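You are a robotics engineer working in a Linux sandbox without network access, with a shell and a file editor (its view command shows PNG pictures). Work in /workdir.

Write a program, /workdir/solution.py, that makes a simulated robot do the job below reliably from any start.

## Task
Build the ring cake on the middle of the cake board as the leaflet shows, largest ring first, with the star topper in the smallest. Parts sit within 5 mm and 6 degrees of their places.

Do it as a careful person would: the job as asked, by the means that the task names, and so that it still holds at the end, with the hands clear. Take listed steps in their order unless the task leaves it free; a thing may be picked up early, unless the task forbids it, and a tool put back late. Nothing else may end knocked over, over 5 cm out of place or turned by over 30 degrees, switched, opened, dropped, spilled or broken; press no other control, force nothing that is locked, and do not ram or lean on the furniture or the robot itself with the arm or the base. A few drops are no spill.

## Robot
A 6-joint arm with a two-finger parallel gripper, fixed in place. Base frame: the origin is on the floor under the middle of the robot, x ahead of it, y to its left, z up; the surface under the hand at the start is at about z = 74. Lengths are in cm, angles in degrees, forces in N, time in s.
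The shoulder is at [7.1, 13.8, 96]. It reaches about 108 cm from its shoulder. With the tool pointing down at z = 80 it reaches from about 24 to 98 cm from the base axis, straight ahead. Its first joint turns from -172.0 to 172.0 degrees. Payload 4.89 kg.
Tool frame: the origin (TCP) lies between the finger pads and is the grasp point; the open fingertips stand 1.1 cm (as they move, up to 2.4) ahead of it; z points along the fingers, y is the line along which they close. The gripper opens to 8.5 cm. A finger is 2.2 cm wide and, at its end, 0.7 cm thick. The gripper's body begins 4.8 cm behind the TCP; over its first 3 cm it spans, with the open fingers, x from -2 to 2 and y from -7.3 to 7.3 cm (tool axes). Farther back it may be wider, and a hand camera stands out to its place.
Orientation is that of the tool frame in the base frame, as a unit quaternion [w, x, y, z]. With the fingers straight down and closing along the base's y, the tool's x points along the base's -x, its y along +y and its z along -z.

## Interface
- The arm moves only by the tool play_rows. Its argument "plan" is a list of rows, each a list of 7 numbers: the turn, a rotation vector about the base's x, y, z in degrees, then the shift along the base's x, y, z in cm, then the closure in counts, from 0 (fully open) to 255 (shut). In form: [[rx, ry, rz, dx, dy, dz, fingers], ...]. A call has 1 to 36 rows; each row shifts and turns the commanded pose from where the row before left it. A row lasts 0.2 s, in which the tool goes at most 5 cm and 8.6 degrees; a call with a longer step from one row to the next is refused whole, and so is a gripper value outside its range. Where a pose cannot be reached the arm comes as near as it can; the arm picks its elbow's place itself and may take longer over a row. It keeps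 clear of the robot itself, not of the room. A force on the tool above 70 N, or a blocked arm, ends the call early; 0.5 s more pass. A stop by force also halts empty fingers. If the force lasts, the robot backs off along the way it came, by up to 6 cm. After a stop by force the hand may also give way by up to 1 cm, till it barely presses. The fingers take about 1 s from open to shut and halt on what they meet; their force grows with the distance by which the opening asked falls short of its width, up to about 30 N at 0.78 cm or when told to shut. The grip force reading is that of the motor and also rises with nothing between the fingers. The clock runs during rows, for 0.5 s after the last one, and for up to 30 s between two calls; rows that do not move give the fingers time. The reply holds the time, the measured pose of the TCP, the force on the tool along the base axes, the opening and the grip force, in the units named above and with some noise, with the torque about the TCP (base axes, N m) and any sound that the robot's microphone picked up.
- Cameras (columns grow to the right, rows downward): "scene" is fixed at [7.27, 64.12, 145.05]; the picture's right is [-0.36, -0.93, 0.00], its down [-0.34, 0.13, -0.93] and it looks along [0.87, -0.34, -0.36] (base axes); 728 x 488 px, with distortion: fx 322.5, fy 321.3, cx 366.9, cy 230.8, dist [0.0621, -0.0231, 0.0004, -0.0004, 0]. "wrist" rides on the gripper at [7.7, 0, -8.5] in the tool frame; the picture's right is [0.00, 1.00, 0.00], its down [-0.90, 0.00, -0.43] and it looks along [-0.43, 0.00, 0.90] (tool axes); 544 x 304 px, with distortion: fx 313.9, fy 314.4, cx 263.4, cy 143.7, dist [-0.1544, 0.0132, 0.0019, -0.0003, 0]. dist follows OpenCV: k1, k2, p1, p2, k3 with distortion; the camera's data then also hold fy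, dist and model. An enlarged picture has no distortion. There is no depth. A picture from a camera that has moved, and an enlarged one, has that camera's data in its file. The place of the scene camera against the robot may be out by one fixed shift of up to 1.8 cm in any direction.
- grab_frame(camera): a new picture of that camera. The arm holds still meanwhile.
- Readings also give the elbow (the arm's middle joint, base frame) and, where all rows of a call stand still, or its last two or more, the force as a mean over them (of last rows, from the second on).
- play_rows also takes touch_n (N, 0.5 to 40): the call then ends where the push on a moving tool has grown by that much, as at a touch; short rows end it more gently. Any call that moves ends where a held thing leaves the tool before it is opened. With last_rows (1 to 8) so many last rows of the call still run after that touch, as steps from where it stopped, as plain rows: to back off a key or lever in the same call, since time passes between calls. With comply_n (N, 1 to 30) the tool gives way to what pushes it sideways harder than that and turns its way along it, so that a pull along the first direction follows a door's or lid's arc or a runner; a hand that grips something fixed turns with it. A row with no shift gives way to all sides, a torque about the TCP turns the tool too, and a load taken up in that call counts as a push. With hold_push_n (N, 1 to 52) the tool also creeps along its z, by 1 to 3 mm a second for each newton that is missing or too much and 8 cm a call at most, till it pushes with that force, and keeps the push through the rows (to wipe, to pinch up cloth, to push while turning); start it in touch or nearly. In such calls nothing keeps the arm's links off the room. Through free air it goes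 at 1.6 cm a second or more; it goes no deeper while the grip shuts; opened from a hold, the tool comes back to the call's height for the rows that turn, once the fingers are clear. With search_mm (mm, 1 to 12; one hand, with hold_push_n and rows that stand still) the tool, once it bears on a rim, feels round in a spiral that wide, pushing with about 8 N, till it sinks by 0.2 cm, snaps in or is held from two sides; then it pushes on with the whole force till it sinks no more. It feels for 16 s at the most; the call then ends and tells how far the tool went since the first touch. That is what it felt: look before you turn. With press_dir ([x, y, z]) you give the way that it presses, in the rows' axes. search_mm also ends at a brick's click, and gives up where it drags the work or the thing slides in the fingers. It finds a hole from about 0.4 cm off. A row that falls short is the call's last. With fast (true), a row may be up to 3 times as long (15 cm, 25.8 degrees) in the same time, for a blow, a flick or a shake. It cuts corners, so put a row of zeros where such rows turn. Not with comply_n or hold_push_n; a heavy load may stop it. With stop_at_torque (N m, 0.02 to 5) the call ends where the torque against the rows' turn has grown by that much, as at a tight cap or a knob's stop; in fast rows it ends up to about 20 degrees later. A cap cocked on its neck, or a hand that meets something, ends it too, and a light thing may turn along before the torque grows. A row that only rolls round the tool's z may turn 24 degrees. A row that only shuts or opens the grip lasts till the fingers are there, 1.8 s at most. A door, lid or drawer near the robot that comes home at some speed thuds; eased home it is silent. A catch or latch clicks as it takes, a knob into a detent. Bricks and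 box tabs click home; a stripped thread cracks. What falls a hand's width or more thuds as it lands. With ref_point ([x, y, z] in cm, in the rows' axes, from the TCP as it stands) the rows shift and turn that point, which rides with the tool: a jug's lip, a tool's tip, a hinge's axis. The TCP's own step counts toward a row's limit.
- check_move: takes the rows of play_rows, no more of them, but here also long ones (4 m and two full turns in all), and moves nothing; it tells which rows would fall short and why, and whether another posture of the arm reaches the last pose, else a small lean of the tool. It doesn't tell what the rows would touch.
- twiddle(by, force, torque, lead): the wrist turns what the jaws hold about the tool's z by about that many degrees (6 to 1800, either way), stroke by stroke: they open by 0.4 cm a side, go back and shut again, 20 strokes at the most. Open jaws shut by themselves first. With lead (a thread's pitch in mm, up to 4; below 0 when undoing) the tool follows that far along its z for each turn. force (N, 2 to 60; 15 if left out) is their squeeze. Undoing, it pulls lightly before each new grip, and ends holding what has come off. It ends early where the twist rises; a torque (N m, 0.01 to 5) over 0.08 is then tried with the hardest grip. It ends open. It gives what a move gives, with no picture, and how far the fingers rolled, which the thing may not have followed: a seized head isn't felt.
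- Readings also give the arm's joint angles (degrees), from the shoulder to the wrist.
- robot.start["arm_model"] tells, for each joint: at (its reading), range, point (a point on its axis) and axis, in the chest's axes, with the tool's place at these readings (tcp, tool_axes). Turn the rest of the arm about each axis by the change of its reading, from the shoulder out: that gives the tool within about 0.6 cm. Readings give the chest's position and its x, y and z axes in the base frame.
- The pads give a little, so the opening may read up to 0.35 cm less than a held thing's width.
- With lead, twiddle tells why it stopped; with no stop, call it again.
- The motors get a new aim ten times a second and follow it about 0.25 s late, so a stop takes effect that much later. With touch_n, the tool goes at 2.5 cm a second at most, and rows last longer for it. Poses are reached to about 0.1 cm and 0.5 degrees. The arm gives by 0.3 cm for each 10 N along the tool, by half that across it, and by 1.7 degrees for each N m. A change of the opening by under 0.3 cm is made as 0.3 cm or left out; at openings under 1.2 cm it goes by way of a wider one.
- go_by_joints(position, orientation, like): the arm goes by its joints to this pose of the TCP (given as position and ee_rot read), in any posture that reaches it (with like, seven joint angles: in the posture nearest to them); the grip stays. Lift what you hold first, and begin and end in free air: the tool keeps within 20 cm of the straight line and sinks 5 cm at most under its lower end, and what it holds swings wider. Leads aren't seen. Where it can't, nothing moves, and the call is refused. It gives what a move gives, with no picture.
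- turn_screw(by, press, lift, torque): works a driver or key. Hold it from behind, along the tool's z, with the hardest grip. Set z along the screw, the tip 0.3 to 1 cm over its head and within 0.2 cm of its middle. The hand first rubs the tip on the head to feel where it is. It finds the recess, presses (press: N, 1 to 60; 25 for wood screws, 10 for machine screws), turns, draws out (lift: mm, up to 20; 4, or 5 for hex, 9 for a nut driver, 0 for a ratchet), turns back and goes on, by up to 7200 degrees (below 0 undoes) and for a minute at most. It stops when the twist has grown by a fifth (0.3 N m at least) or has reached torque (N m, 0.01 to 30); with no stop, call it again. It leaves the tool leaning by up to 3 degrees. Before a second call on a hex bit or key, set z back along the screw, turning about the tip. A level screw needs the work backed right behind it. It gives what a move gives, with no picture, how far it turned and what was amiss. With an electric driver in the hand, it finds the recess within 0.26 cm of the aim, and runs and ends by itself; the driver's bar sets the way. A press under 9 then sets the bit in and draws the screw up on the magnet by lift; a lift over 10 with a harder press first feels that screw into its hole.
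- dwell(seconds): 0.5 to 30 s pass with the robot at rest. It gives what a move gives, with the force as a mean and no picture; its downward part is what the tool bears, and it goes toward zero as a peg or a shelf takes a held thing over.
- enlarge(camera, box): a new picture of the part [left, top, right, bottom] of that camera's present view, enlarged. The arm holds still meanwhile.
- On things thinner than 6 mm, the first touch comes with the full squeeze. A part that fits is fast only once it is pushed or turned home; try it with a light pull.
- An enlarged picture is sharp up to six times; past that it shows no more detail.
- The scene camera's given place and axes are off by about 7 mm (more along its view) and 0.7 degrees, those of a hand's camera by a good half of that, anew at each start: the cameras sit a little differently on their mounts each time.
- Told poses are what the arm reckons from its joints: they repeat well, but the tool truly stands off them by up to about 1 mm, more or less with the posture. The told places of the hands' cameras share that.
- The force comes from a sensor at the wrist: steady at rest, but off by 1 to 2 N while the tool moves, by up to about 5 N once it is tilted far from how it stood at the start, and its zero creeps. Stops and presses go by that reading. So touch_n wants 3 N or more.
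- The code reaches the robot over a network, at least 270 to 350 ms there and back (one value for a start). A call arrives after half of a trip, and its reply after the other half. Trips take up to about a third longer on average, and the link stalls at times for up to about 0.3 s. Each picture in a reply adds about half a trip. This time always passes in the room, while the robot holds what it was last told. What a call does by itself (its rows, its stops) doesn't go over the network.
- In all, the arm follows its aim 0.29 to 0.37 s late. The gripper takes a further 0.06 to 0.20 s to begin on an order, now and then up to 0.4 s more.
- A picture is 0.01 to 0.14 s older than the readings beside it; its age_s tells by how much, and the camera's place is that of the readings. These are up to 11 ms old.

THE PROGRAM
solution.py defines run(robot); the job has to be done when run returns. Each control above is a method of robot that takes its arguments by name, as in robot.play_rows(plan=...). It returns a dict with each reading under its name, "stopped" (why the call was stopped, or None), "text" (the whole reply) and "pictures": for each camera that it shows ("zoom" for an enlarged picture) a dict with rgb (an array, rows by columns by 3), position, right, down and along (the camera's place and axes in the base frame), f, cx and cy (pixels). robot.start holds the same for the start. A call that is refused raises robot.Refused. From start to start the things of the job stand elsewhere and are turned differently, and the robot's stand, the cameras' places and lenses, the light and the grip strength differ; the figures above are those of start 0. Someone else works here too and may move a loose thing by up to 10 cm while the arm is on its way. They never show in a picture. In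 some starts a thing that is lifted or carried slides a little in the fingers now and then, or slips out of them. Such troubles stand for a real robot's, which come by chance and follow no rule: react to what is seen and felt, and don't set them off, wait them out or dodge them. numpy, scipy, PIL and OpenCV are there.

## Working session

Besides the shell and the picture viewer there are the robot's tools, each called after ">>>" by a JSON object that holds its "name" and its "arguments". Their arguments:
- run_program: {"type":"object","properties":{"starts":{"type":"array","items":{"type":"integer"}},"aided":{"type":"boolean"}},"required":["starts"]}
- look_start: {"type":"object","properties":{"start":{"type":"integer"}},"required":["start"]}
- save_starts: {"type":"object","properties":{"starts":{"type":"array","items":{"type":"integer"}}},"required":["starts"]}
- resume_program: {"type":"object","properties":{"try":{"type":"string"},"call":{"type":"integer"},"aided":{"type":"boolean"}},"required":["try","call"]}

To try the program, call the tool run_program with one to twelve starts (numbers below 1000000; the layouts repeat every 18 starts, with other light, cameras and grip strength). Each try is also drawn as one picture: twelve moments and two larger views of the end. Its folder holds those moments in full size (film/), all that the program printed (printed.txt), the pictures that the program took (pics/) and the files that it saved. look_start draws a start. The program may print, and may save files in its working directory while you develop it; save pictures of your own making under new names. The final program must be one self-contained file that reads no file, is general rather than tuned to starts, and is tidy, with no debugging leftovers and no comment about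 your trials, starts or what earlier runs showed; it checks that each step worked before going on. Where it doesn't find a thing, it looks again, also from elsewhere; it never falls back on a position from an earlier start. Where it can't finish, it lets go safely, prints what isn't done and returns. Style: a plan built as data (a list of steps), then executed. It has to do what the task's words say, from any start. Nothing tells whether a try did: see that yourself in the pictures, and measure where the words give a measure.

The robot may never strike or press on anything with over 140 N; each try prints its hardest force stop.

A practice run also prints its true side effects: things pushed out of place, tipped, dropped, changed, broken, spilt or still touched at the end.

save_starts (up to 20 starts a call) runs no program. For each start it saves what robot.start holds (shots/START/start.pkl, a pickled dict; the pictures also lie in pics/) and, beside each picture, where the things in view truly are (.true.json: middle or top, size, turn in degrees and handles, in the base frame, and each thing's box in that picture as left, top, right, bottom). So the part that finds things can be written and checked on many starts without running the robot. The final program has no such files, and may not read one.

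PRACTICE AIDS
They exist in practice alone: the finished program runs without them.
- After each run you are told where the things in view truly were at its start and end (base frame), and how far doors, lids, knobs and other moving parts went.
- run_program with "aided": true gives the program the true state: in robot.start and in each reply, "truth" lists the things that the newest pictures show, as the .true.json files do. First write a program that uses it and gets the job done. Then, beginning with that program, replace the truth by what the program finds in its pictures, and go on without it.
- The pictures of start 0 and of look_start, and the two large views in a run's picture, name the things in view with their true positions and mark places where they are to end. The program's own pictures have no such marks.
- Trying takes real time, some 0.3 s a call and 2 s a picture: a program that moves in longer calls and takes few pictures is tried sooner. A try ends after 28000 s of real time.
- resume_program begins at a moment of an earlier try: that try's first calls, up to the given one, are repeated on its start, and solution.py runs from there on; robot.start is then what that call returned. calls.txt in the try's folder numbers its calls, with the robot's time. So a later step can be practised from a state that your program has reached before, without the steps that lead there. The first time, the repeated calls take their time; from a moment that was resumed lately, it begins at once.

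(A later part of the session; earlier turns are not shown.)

View /workdir/pics/m.png

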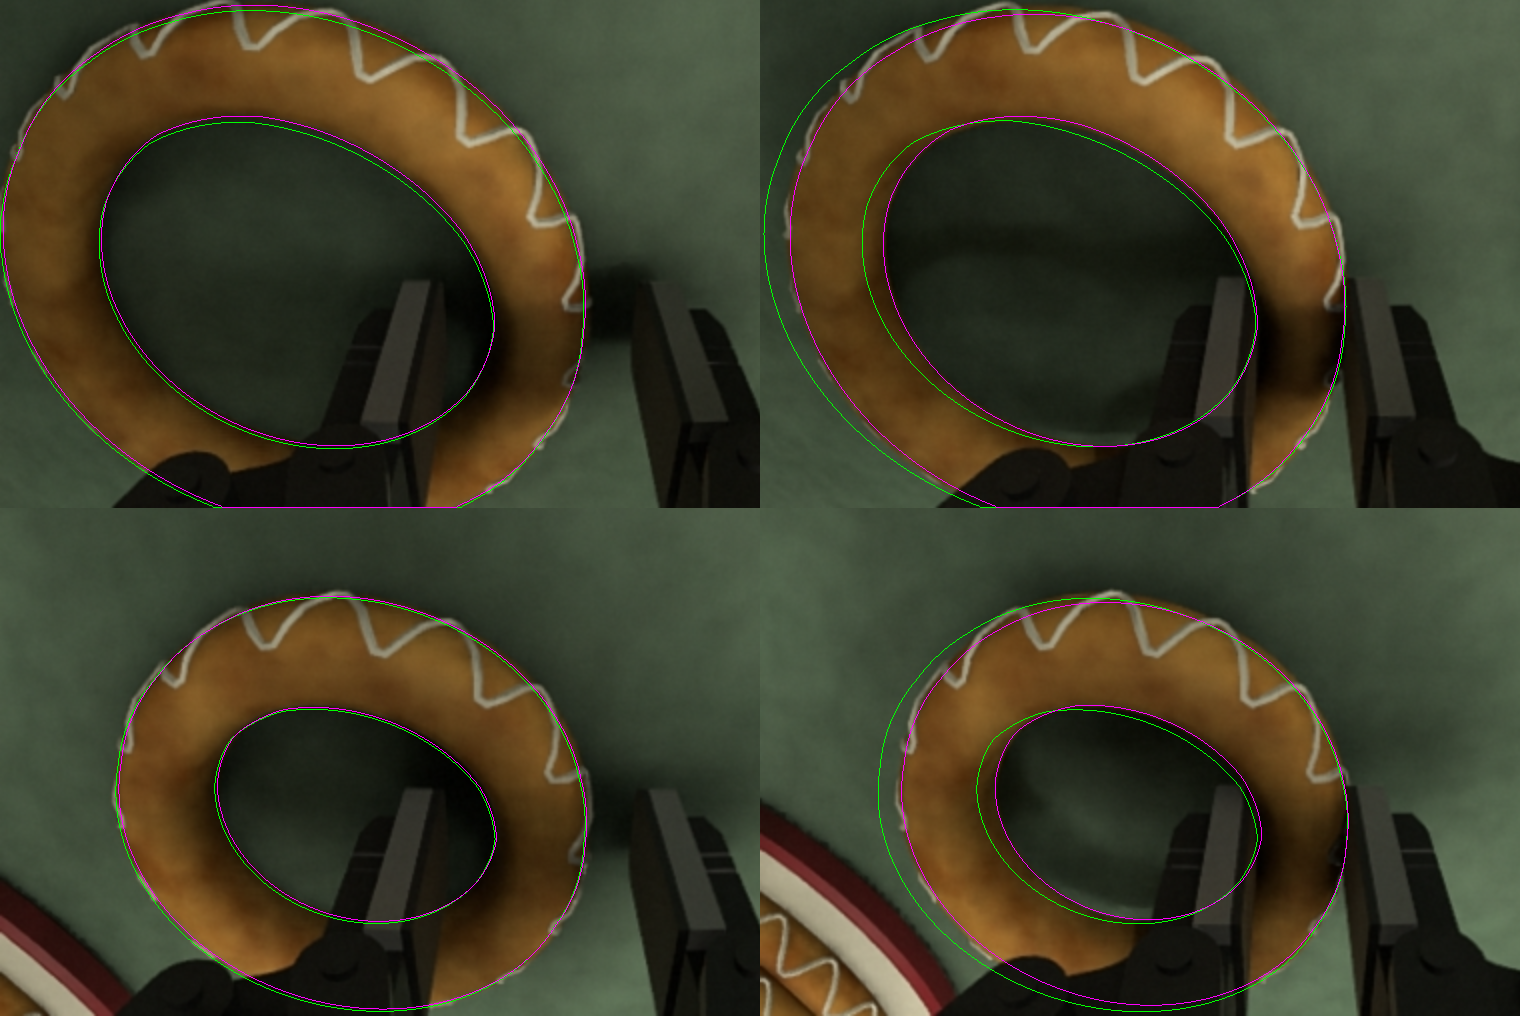

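```bash
cd /workdir; ls; ls runs dev; cat dev/vis.py; cat dev/base.py
```

```text
dev
overview.py
pics
runs
shots
solution.py
start0
dev:
aided1.py
base.py
col.py
col2.py
mont.py
t1.py
t2.py
t3.py
t4.py
vis.py

runs:
002_start1
003_start5
004_start5
005_start5
006_start0
006_start10
006_start14
006_start16
006_start6
006_start9
import cv2
import numpy as np
from scipy.ndimage import map_coordinates
from scipy.optimize import least_squares
from scipy.spatial.transform import Rotation

UP = np.array([0.0, 0.0, 1.0])
RING_RADII = (5.6, 4.95, 4.3, 3.65, 3.0, 2.35, 1.7)
RING_SECTION = np.array([(0.92, -0.63), (0.95, -0.25), (0.89, 0.23), (0.68, 0.65), (0.2, 0.75), (-0.59, 0.63), (-0.79, 0.11), (-0.83, -0.44), (-0.76, -0.63)])
RING_HEIGHT = 1.5
BOARD_RADIUS = 8.23
BOARD_HEIGHT = 1.2


def unit(v):
    v = np.asarray(v, float)
    return v / np.linalg.norm(v, axis=-1, keepdims=True)


def fingertip_reach(opening):
    return np.sqrt(5.715 ** 2 - (opening / 2 - 0.6) ** 2) - 3.19


def finger_boxes(opening):
    h, t = opening / 2, fingertip_reach(opening)
    return [((-1.15, 1.15), (h, h + 0.75), (t - 3.9, t)),
            ((-1.1, 1.1), (h + 0.3, h + 1.4), (t - 4.5, t - 1.2)),
            ((-1.8, 1.8), (h + 0.1, h + 2.0), (t - 5.6, t - 4.3)),
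            ((-1.8, 1.8), (h + 0.1, h + 3.8), (t - 7.5, t - 5.7))]


class View:
    def __init__(self, picture, tool=None, opening=None, mount=np.zeros(6), cast=(0.0, 0.09)):
        self.told_axes = np.array([picture[k] for k in ("right", "down", "along")], float).T
        self.told_origin = np.array(picture["position"], float)
        self.matrix = np.array([[picture["f"], 0, picture["cx"]], [0, picture.get("fy", picture["f"]), picture["cy"]], [0, 0, 1.0]])
        self.dist = np.array(picture.get("dist", np.zeros(5)), float)
        self.rgb = np.asarray(picture["rgb"])
        self.size = self.rgb.shape[1::-1]
        self.tool, self.opening = tool, opening
        self.set_mount(mount)
        self.smooth = cv2.GaussianBlur(self.rgb.astype(np.float32), (0, 0), 0.7)
        self.set_cast(cast)
        self.clear = np.ones(self.rgb.shape[:2], np.uint8)
        if tool is not None:
            for xs, ys, zs in finger_boxes(opening):
                for side in (-1, 1):
                    box = np.array([(x, side * y, z) for x in xs for y in ys for z in zs])
                    pixels = self.pixels(tool[0] + tool[1].apply(box), limit=False)
                    cv2.fillConvexPoly(self.clear, cv2.convexHull(pixels.astype(np.int32)), 0)
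            margin = 2 * int(self.matrix[0, 0] / 90) + 1
            self.clear = cv2.erode(self.clear, np.ones((margin, margin), np.uint8))

    def set_mount(self, mount):
        self.axes = self.told_axes @ Rotation.from_rotvec(mount[3:], degrees=True).as_matrix()
        self.origin = self.told_origin + self.told_axes @ mount[:3]

    def set_cast(self, cast):
        red, green, blue = np.moveaxis(self.smooth + 4, 2, 0)
        self.warm = np.log(red / green) - cast[0]
        self.yellow = np.log(green / blue) - cast[1]
        self.bright = self.smooth.max(2)

    def pixels(self, points, limit=True):
        local = (np.asarray(points, float) - self.origin) @ self.axes
        x, y = np.moveaxis(local[..., :2] / np.maximum(local[..., 2:], 0.1), -1, 0)
        k1, k2, p1, p2, k3 = self.dist
        raw = x * x + y * y
        r = np.minimum(raw, 2.2)
        gain = 1 + r * (k1 + r * (k2 + r * k3))
        u = x * gain + 2 * p1 * x * y + p2 * (r + 2 * x * x)
        v = y * gain + p1 * (r + 2 * y * y) + 2 * p2 * x * y
        return np.stack([u, v], -1) * np.diag(self.matrix)[:2] + self.matrix[:2, 2]

    def local_rays(self, pixels):
        if not len(pixels):
            return np.zeros((0, 3))
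        stop = (cv2.TERM_CRITERIA_COUNT, 20, 0)
        flat = cv2.undistortPointsIter(np.asarray(pixels, float).reshape(-1, 1, 2), self.matrix, self.dist, None, None, stop)[:, 0]
        return unit(np.c_[flat, np.ones(len(flat))])

    def sample(self, image, pixels, order=1):
        return map_coordinates(image.astype(np.float32), [pixels[..., 1], pixels[..., 0]], order=order, cval=0.0)

    def scale(self, point):
        return self.matrix[0, 0] / max((np.asarray(point) - self.origin) @ self.axes[:, 2], 3.0)

    def outline(self, score):
        """Subpixel points where score falls through zero, with their outward normals."""
        found = []
        for dy, dx in ((0, 1), (1, 0)):
            a, b = score[:score.shape[0] - dy, :score.shape[1] - dx], score[dy:, dx:]
            v, u = np.nonzero((a > 0) != (b > 0))
            t = a[v, u] / (a[v, u] - b[v, u])
            found.append(np.c_[u + t * dx, v + t * dy])
        points = np.vstack(found)
        points = points[(points > 3).all(1) & (points < np.array(self.size) - 4).all(1)]
        points = points[self.sample(self.clear, points, 0) > 0]
        soft = cv2.GaussianBlur(np.tanh(score * 8), (0, 0), 1.2)
        slope = np.stack([self.sample(g, points) for g in np.gradient(soft)[::-1]], 1)
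        return points, -slope / (np.linalg.norm(slope, axis=1, keepdims=True) + 1e-9)

    def dough(self):
        return np.minimum(1.5 * (self.warm - 0.06), self.yellow - 0.3)


def tilt_of(v):
    return Rotation.from_rotvec([v[0], v[1], 0.0], degrees=True)


ARC = np.linspace(0, 2 * np.pi, 60, endpoint=False)
CIRCLE = np.c_[np.cos(ARC), np.sin(ARC), 0 * ARC]


def ring_pass(origin, rays, centre, tilt, radius):
    frame = tilt.as_matrix()
    start, rays = (origin - centre) @ frame, rays @ frame
    core = radius * CIRCLE - start
    square = (core ** 2).sum(1) - (rays @ core.T) ** 2
    at, rows = square.argmin(1), np.arange(len(rays))
    a, b, c = square[rows, at - 1], square[rows, at], square[rows, (at + 1) % len(ARC)]
    angle = (at + (a - c) / (2 * (a + c - 2 * b) + 1e-12)) * ARC[1]
    spoke = np.c_[np.cos(angle), np.sin(angle), 0 * angle]
    core = radius * spoke - start
    miss = rays * (rays * core).sum(1, keepdims=True) - core
    miss = np.c_[(miss * spoke).sum(1), miss[:, 2]]
    return miss, at


def ring_gap(origin, rays, centre, tilt, radius):
    """How far each ray passes outside a ring's dough, and at which of its stations."""
    miss, at = ring_pass(origin, rays, centre, tilt, radius)
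    far = np.linalg.norm(miss, axis=1) + 1e-9
    return far - (miss @ RING_SECTION.T).max(1) / far, at


def on_plane(origin, rays, z):
    return origin + rays * ((z - origin[2]) / rays[:, 2:])


def board_edge(view, centre, gate):
    """Camera-frame rays along the edge where the board's white top meets its red rim."""
    arc = np.linspace(0, 2 * np.pi, 120, endpoint=False)
    steps = np.arange(-gate - 0.4, gate + 0.4, 0.02)
    spokes = np.c_[np.cos(arc), np.sin(arc), 0 * arc][:, None] * (BOARD_RADIUS + steps)[None, :, None]
    pixels = view.pixels(centre + spokes)
    green, warm, yellow, clear = (view.sample(m, pixels) for m in (view.smooth[..., 1], view.warm, view.yellow, view.clear))
    span = max(4, int(1.6 / view.scale(centre) / 0.02))
    found = []
    for g, w, y, c, p in zip(green, warm, yellow, clear, pixels):
        if len(g) <= 3 * span:
            break
        drop = (g[:-2 * span] - g[2 * span:]) / (g[:-2 * span] + 10)
        drop *= (abs(w[:-2 * span]) < 0.1) & (abs(y[:-2 * span]) < 0.15) & (c[:-2 * span] > 0.99) & (c[2 * span:] > 0.99)
        drop *= y[2 * span:] < 0.25
        i = drop.argmax()
        if drop[i] > 0.25:
            fall = np.maximum(-np.diff(g[i:i + 2 * span + 1]), 0) ** 2
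            at = i + 0.5 + fall @ np.arange(2 * span) / fall.sum()
            found.append([np.interp(at, np.arange(len(p)), p[:, k]) for k in (0, 1)])
    return view.local_rays(np.array(found))


def board_gap(view, rays, centre):
    return np.linalg.norm(on_plane(view.origin, rays @ view.axes.T, centre[2]) - centre, axis=1) - BOARD_RADIUS


def fit_board(view, guess, gate=2.5):
    centre = np.array(guess, float)
    for reach in (gate, 0.6):
        rays = board_edge(view, centre, reach)
        if len(rays) < 25:
            return None, rays
        fit = least_squares(lambda q: board_gap(view, rays, np.r_[q, centre[2]]), centre[:2], loss="cauchy", f_scale=reach / 8)
        centre[:2] = fit.x
    return centre, rays


def ring_edge(view, near):
    """Rays along the dough's outline, and rays a little outside it."""
    size = 2 * int(0.14 * view.scale(near) + 1) + 1
    score = cv2.morphologyEx(view.dough(), cv2.MORPH_CLOSE, cv2.getStructuringElement(cv2.MORPH_ELLIPSE, (size, size)))
    points, normals = view.outline(score)
    step = 0.1 * view.scale(near)
    return [view.local_rays(p) @ view.axes.T for p in (points, points + step * normals)]


def fit_ring(views, radius, centre, tilt, play, gate=0.8, others=()):
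    """Fits a ring's pose to the dough's outline; play is how far x, y, z and the two tilts may be off."""
    centre, play = np.asarray(centre, float), np.asarray(play, float)
    edges = []
    for view in views:
        rays, outside = ring_edge(view, centre)
        keep = np.linalg.norm(np.cross(rays, centre - view.origin), axis=1) < radius + 1.5 + gate
        for other in others:
            keep[keep] &= abs(ring_gap(view.origin, rays[keep], *other)[0]) > 0.15
        stride = 1 + keep.sum() // 700
        edges.append((view.origin, rays[keep][::stride], outside[keep][::stride]))

    def pose(q):
        return centre + q[:3], tilt_of(q[3:5]) * tilt, radius

    q = np.zeros(6)
    for reach in (gate, gate / 2, 0.25, 0.15):
        chosen = []
        for origin, rays, outside in edges:
            gap = ring_gap(origin, rays, *pose(q))[0]
            good = (abs(gap) < reach) & (ring_gap(origin, outside, *pose(q))[0] - gap > 0.06)
            chosen.append((origin, rays[good]))
        count = sum(len(r) for _, r in chosen)
        if count < 25:
            return centre, tilt, 0.0, 0
        weight = np.sqrt(30 / count)

        def residual(q):
            gaps = np.concatenate([ring_gap(o, r, *pose(q))[0] for o, r in chosen]) - q[5]
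            soft = np.sign(gaps) * reach / 3 * np.sqrt(np.log1p((3 * gaps / reach) ** 2))
            return np.r_[soft * weight / 0.04, q[:5] / play, q[5] / 0.05]
        q = least_squares(residual, q, x_scale=[1, 1, 1, 10, 10, 1], max_nfev=12, ftol=1e-3).x
    stations = set()
    for origin, rays in chosen:
        gap, at = ring_gap(origin, rays, *pose(q))
        stations |= set(at[abs(gap - q[5]) < 0.1] // 2)
    return (*pose(q)[:2], len(stations) / 30, q[5])
import numpy as np, pickle
from scipy.spatial.transform import Rotation as Rot
def down(yaw):
    return Rot.from_euler('z',yaw,degrees=True)*Rot.from_quat([0,1,0,0])
class A:
    def __init__(s,robot):
        s.r=robot; s.last=robot.start; s.g=0; s.log=[]
    @property
    def p(s): return np.array(s.last['position'])
    @property
    def R(s):
        w,x,y,z=s.last['ee_rot']; return Rot.from_quat([x,y,z,w])
    def go(s,p,R=None,step=4.0,g=None,**k):
        R=R or s.R
        if g is not None: s.g=g
        d=np.array(p)-s.p; rv=(R*s.R.inv()).as_rotvec(degrees=True)
        n=int(max(1,np.ceil(np.linalg.norm(d)/step),np.ceil(np.linalg.norm(rv)/8)))
        rows=[[*(rv/n),*(d/n),s.g]]*n
        for i in range(0,n,36):
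            s.last=s.r.play_rows(plan=[[float(v) for v in r] for r in rows[i:i+36]],**k)
        s.show('go %s'%np.round(p,2))
    def grip(s,g,n=1):
        s.g=g; s.last=s.r.play_rows(plan=[[0,0,0,0,0,0,g]]*n); s.show('grip %s'%g)
    def show(s,t):
        l=s.last; print(t,'| t',l['clock'],l['position'],l['ee_rot'],'F',l['ft_force'],l['wrist_torque'],'op',l['opening'],l['grasp_force'],l['stopped'], [k for k in l if k not in s.r.start and not k.startswith('joints al')])
    def pic(s,cam='wrist',box=None,tag=''):
        r=s.r.grab_frame(camera=cam) if box is None else s.r.enlarge(camera=cam,box=box)
        s.log.append((tag,r,s.last)); return r
    def save(s): pickle.dump(s.log,open('log.pkl','wb'))
```

```bash
cd /workdir; cat solution.py; cat dev/t1.py; cat dev/t3.py; cat dev/t4.py
```

```text
import numpy as np, pickle
from scipy.spatial.transform import Rotation as Rot
def down(yaw):
    return Rot.from_euler('z',yaw,degrees=True)*Rot.from_quat([0,1,0,0])
class A:
    def __init__(s,robot):
        s.r=robot; s.last=robot.start; s.g=0; s.log=[]
    @property
    def p(s): return np.array(s.last['position'])
    @property
    def R(s):
        w,x,y,z=s.last['ee_rot']; return Rot.from_quat([x,y,z,w])
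    def go(s,p,R=None,step=4.0,g=None,**k):
        R=R or s.R
        if g is not None: s.g=g
        d=np.array(p)-s.p; rv=(R*s.R.inv()).as_rotvec(degrees=True)
        n=int(max(1,np.ceil(np.linalg.norm(d)/step),np.ceil(np.linalg.norm(rv)/8)))
        rows=[[*(rv/n),*(d/n),s.g]]*n
        for i in range(0,n,36):
            s.last=s.r.play_rows(plan=[[float(v) for v in r] for r in rows[i:i+36]],**k)
        s.show('go %s'%np.round(p,2))
    def grip(s,g,n=1):
        s.g=g; s.last=s.r.play_rows(plan=[[0,0,0,0,0,0,g]]*n); s.show('grip %s'%g)
    def show(s,t):
        l=s.last; print(t,'| t',l['clock'],l['position'],l['ee_rot'],'F',l['ft_force'],l['wrist_torque'],'op',l['opening'],l['grasp_force'],l['stopped'], [k for k in l if k not in s.r.start and not k.startswith('joints al')])
    def pic(s,cam='wrist',box=None,tag=''):
        r=s.r.grab_frame(camera=cam) if box is None else s.r.enlarge(camera=cam,box=box)
        s.log.append((tag,r,s.last)); return r
    def save(s): pickle.dump(s.log,open('log.pkl','wb'))
def tip(w): return 1.2+np.sqrt(5.715**2-(w/2-0.49)**2)-np.sqrt(5.715**2-3.76**2)-0.08*(8.5-w)/6.6
def cnt(w): return float(np.clip(255*(1-w/8.53),0,255))
def run(robot):
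    a=A(robot)
    K={}
    def upd(r):
        for t in r['truth']:
            if t['name']=='almond ring': K[min([13.2,11.9,10.6,9.3,8.0,6.7,5.4],key=lambda k: abs(k-max(t['size'])))]=t
            else: K[t['name']]=t
    upd(robot.start)
    def rep(D):
        t=K[D]; print('REL',a.log[-1][0],a.last['clock'],np.round(a.R.inv().apply(np.array(t['centre'])-a.p),2),t['centre'],'yaw',t['yaw'],'tilt',t['tilt'],'op',a.last['opening'],a.last['grasp_force'])
    def pic(tag,cam='wrist',box=None):
        r=a.pic(cam,box,tag); upd(r); return r
    def zoom(tag,P,rad):
        c=a.log[-1][1]['pictures']; c=c.get('wrist') or c.get('scene')
        d=np.array(P)-c['position']; z=d@c['along']; u=c['cx']+c['f']*(d@c['right'])/z; v=c['cy']+c['f']*(d@c['down'])/z; h=c['f']*rad/z
        box=[max(0,u-h*1.78),max(0,v-h),min(544,u+h*1.78),min(304,v+h)]
        return pic(tag,'wrist',[int(b) for b in box])
    B=np.array(K['cake board']['centre'][:2]); base=K['cake board']['yaw']+90
    def rel(x,y,z,yaw=0):
        c,s=np.cos(np.radians(base)),np.sin(np.radians(base))
        return [B[0]+c*x-s*y,B[1]+s*x+c*y,z],down(base+yaw)
    for v in [(-18,0,108,0),(-18,-18,108,0),(-18,18,108,0),(0,0,98,80),(0,0,98,-80),(-5,0,90,0)]:
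        a.go(*rel(*v)); pic('survey')
    z=75.2; SF=[0.6,0.75,0.9,1.9][int(abs(robot.start['position'][0]*100))%4]; print('SF',SF)
    for i,D in enumerate([13.2,11.9,10.6,9.3,8.0,6.7,5.4]):
        wall=D>7.5
        yaw=base
        off=down(yaw).apply([0,1,0])[:2]*(D/2-0.95)*(1 if i%2 else -1) if wall else np.zeros(2)
        wd=1.9 if wall else D
        op=(3.6 if D>8.5 else 3.2) if wall else min(8.5,D+1.6)
        for k in range(3):
            C=np.array(K[D]['centre'][:2])
            a.go([*a.p[:2],max(z+6,84)],g=cnt(op))
            a.go([*(C+off),max(z+6,84)],down(yaw))
            a.go([*(C+off),81]); pic('pre%d'%i)
            if np.linalg.norm(C-K[D]['centre'][:2])<0.2: break
            print('MOVED',D,C,K[D])
        h=tip(wd)+0.3
        a.go([*(C+off),74+h],step=1,touch_n=4); pic('at%d'%i)
        a.grip(cnt(wd-SF) if wall else cnt(D-0.3-0.4),2)
        a.go([*(C+off),74+h+2],step=1); pic('lift%d'%i); rep(D)
        a.go([*(C+off),z+h+2],step=2)
        B=np.array(K['cake board']['centre'][:2])
        a.go([*(B+off),z+h+2],step=2); pic('over%d'%i); rep(D)
        e=np.clip(B-np.array(K[D]['centre'][:2]),-1.5,1.5)
        a.go([*(a.p[:2]+e),z+h+0.5],step=1); pic('low%d'%i); rep(D)
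        a.go([*a.p[:2],z+h-0.3],step=0.1,touch_n=3)
        a.grip(cnt(wd+0.8)); pic('rel%d'%i)
        a.go([*a.p[:2],z+h+4],step=1);
        z+=1.5
        a.go(rel(4,0,z+6)[0],g=0); pic('top%d'%i); zoom('topz%d'%i,[*B,z],D/2+1.5); rep(D)
        a.go(rel(-8,0,z+4)[0]); pic('side%d'%i)
    T=K['star topper']; C=np.array(T['centre'][:2]); ty=(T['yaw']-base+90+30)%180-90-30+base
    a.go([*a.p[:2],95])
    for y in (ty+60 if ty<base-20 else ty-60,ty):
        a.go([*C,95],down(y)); a.go([*C,88]); pic('topper'); zoom('topperz',[*C,78],5.5)
    T=K['star topper']; C=np.array(T['centre'][:2]); print('T',T)
    a.go([*C,88],g=cnt(3)); a.go([*C,81.5],step=1,touch_n=3); pic('tat')
    for w in (2,1.2,0.0): a.grip(cnt(w),2)
    pic('tgrip'); a.go([*C,86],step=1); pic('tlift'); zoom('tliftz',[*C,81],3.5); rep('star topper')
    a.go([*C,99],step=2); a.go([*B,99],down(base-90),step=2); pic('tover'); rep('star topper')
    e=np.array(K[5.4]['centre'][:2])-K['star topper']['centre'][:2]
    a.go([*(a.p[:2]+e),94.5],step=1); pic('tlow'); rep('star topper'); pic('tlows','scene')
    a.go([*a.p[:2],91.5],step=0.1,touch_n=3); pic('tin'); rep('star topper')
    a.grip(cnt(3),2); a.go([*a.p[:2],100],step=1); pic('tdone'); rep('star topper')
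    a.go(*rel(-20,0,100)); a.go([*a.p[:2],92]); pic('final'); zoom('finalz',[*B,85],10)
    a.save()
import pickle,sys,numpy as np,cv2
sys.path.insert(0,'dev')
import vis
from vis import *
def load(run):
    out=[]
    for t,r,l in pickle.load(open(run+'/log.pkl','rb')):
        k,p=list(r['pictures'].items())[0]
        if k=='scene': continue
        w,x,y,z=l['ee_rot']
        out.append((t,p,(np.array(l['position']),Rotation.from_quat([x,y,z,w])),l['opening'],r['truth']))
    return out
def calib(L,free=False):
    V=[View(p,tool,op) for t,p,tool,op,T in L if t=='survey']
    B=np.array([t for t in L[0][4] if t['name']=='cake board'][0]['centre']); B[2]=75.2
    c,_=fit_board(V[0],B); px=V[0].pixels(c+CIRCLE*4); cast=[np.median(V[0].sample(m,px))+o for m,o in((V[0].warm,0),(V[0].yellow,0.09))]
    for v in V: v.set_cast(cast)
    R=[fit_board(v,B)[1] for v in V]
    def res(q):
        out=[]
        for v,r in zip(V,R):
            v.set_mount(q[:6]); out.append(board_gap(v,r,np.r_[q[6:8],75.2])-q[8]-q[9]/v.scale(B))
        return np.r_[np.concatenate(out),q[:3]*0.03,q[3:6]*0.03,q[8]*(0 if free else 100)]
    f=least_squares(res,np.r_[np.zeros(6),B[:2],0,0],loss='soft_l1',f_scale=0.03)
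    return f.x,cast,B,np.std(f.fun),[len(r) for r in R]
RUNS=['runs/005_start5']+['runs/006_start%d'%s for s in (0,10,14,16,6,9)]
if __name__=='__main__':
    np.set_printoptions(precision=3,suppress=True,linewidth=200)
    for run in RUNS:
        L=load(run); x,cast,B,sd,n=calib(L,True); print(run,x[:6],x[6:8]-B[:2],x[8:],np.round(cast,2),round(sd,3),n)
    ims=[]
    for t,p,tool,op,T in L:
        if t in('pre0','lift1','lift5','side3','tlift','low6'):
            v=View(p,tool,op,x[:6],cast); im=np.clip(v.rgb[...,::-1]*1.8,0,255).astype(np.uint8).copy()
            cv2.drawContours(im,cv2.findContours(v.clear,cv2.RETR_LIST,cv2.CHAIN_APPROX_NONE)[0],-1,(255,0,255)); ims.append(im)
    cv2.imwrite('pics/m.png',np.vstack([np.hstack(ims[:3]),np.hstack(ims[3:6])]))
import sys,time; sys.path.insert(0,'dev')
from t1 import *
np.set_printoptions(precision=2,suppress=True,linewidth=200)
DS=[13.2,11.9,10.6,9.3,8.0,6.7,5.4]
M=[]; I=Rotation.identity()
for run in RUNS[1:]:
    L=load(run); x,cast,B,sd,_=calib(L)
    for t,p,tool,op,T in L:
        if t[:-1] not in('pre','at','lift'): continue
        v=View(p,tool,op,x[:6],cast)
        for tr in T:
            if tr['name']!='almond ring' or tr['centre'][2]>75: continue
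            k=DS.index(tr['size'][0]); C=np.array(tr['centre']); C[2]=74.75; C[:2]+=x[6:8]-B[:2]
            if np.linalg.norm(C-v.origin)>20: continue
            rays,out=ring_edge(v,C)
            g=ring_gap(v.origin,rays,C,I,RING_RADII[k])[0]; ok=(abs(g)<.25)&(ring_gap(v.origin,out,C,I,RING_RADII[k])[0]-g>.06)
            M.append(ring_pass(v.origin,rays[ok],C,I,RING_RADII[k])[0])
a=np.vstack(M)[::5]; r=np.linalg.norm(a,axis=1); S0=RING_SECTION.copy()
f=least_squares(lambda q: np.r_[r-(a@q.reshape(-1,2).T).max(1)/r,(q-S0.ravel())*2],S0.ravel(),loss='cauchy',f_scale=0.05)
print(f.x.reshape(-1,2).round(2).tolist(),np.std(f.fun))
ang=np.degrees(np.arctan2(a[:,1],a[:,0]))%360
print(' '.join('%d:%.2f/%.2f'%(c,np.median(r[m]),np.median(f.fun[:len(r)][m])) for c in range(0,360,15) for m in [abs((ang-c+180)%360-180)<7.5] if m.sum()>30))
s=open('dev/vis.py').read(); i=s.index('RING_SECTION = '); j=s.index('\n',i)
open('dev/vis.py','w').write(s[:i]+'RING_SECTION = np.array(%s)'%[tuple(p) for p in f.x.reshape(-1,2).round(2).tolist()]+s[j:])
import sys,time; sys.path.insert(0,'dev')
from t1 import *
np.set_printoptions(precision=2,suppress=True,linewidth=200)
DS=[13.2,11.9,10.6,9.3,8.0,6.7,5.4]; I=Rotation.identity()
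def draw(v,im,c,tl,r,col,z=2):
    u,w=np.meshgrid(np.arange(v.size[0]),np.arange(v.size[1])); rays=v.local_rays(np.c_[u.ravel(),w.ravel()])@v.axes.T
    g=ring_gap(v.origin,rays,c,tl,r)[0].reshape(u.shape).astype(np.float32); g=cv2.resize(g,None,fx=z,fy=z)
    cv2.drawContours(im,cv2.findContours((g<0).astype(np.uint8),cv2.RETR_LIST,cv2.CHAIN_APPROX_NONE)[0],-1,col)
if __name__=='__main__':
  L=load(RUNS[4]); x,cast,B,sd,_=calib(L); ims=[]
  for t,p,tool,op,T in L:
    if t in('at1','lift1','at3','lift3'):
        k=int(t[-1]); v=View(p,tool,op,x[:6],cast)
        C=np.array([a for a in T if a['name']=='almond ring' and abs(max(a['size'])-DS[k])<0.3][0]['centre'])
        if t[0]=='a': C[2]=74.75
        im=cv2.resize(v.rgb[...,::-1],None,fx=2,fy=2); draw(v,im,C,I,RING_RADII[k],(0,255,0))
        c,tl,cov,b=fit_ring([v],RING_RADII[k],C,I,[1,1,.5,5,5]); draw(v,im,c,tl,RING_RADII[k],(255,0,255)); print(t,C,c-C,tl.as_rotvec(degrees=True),cov,b,p['age_s'])
        ims.append(im[100:,:760])
  cv2.imwrite('pics/m.png',np.vstack([np.hstack(ims[:2]),np.hstack(ims[2:])]))
```

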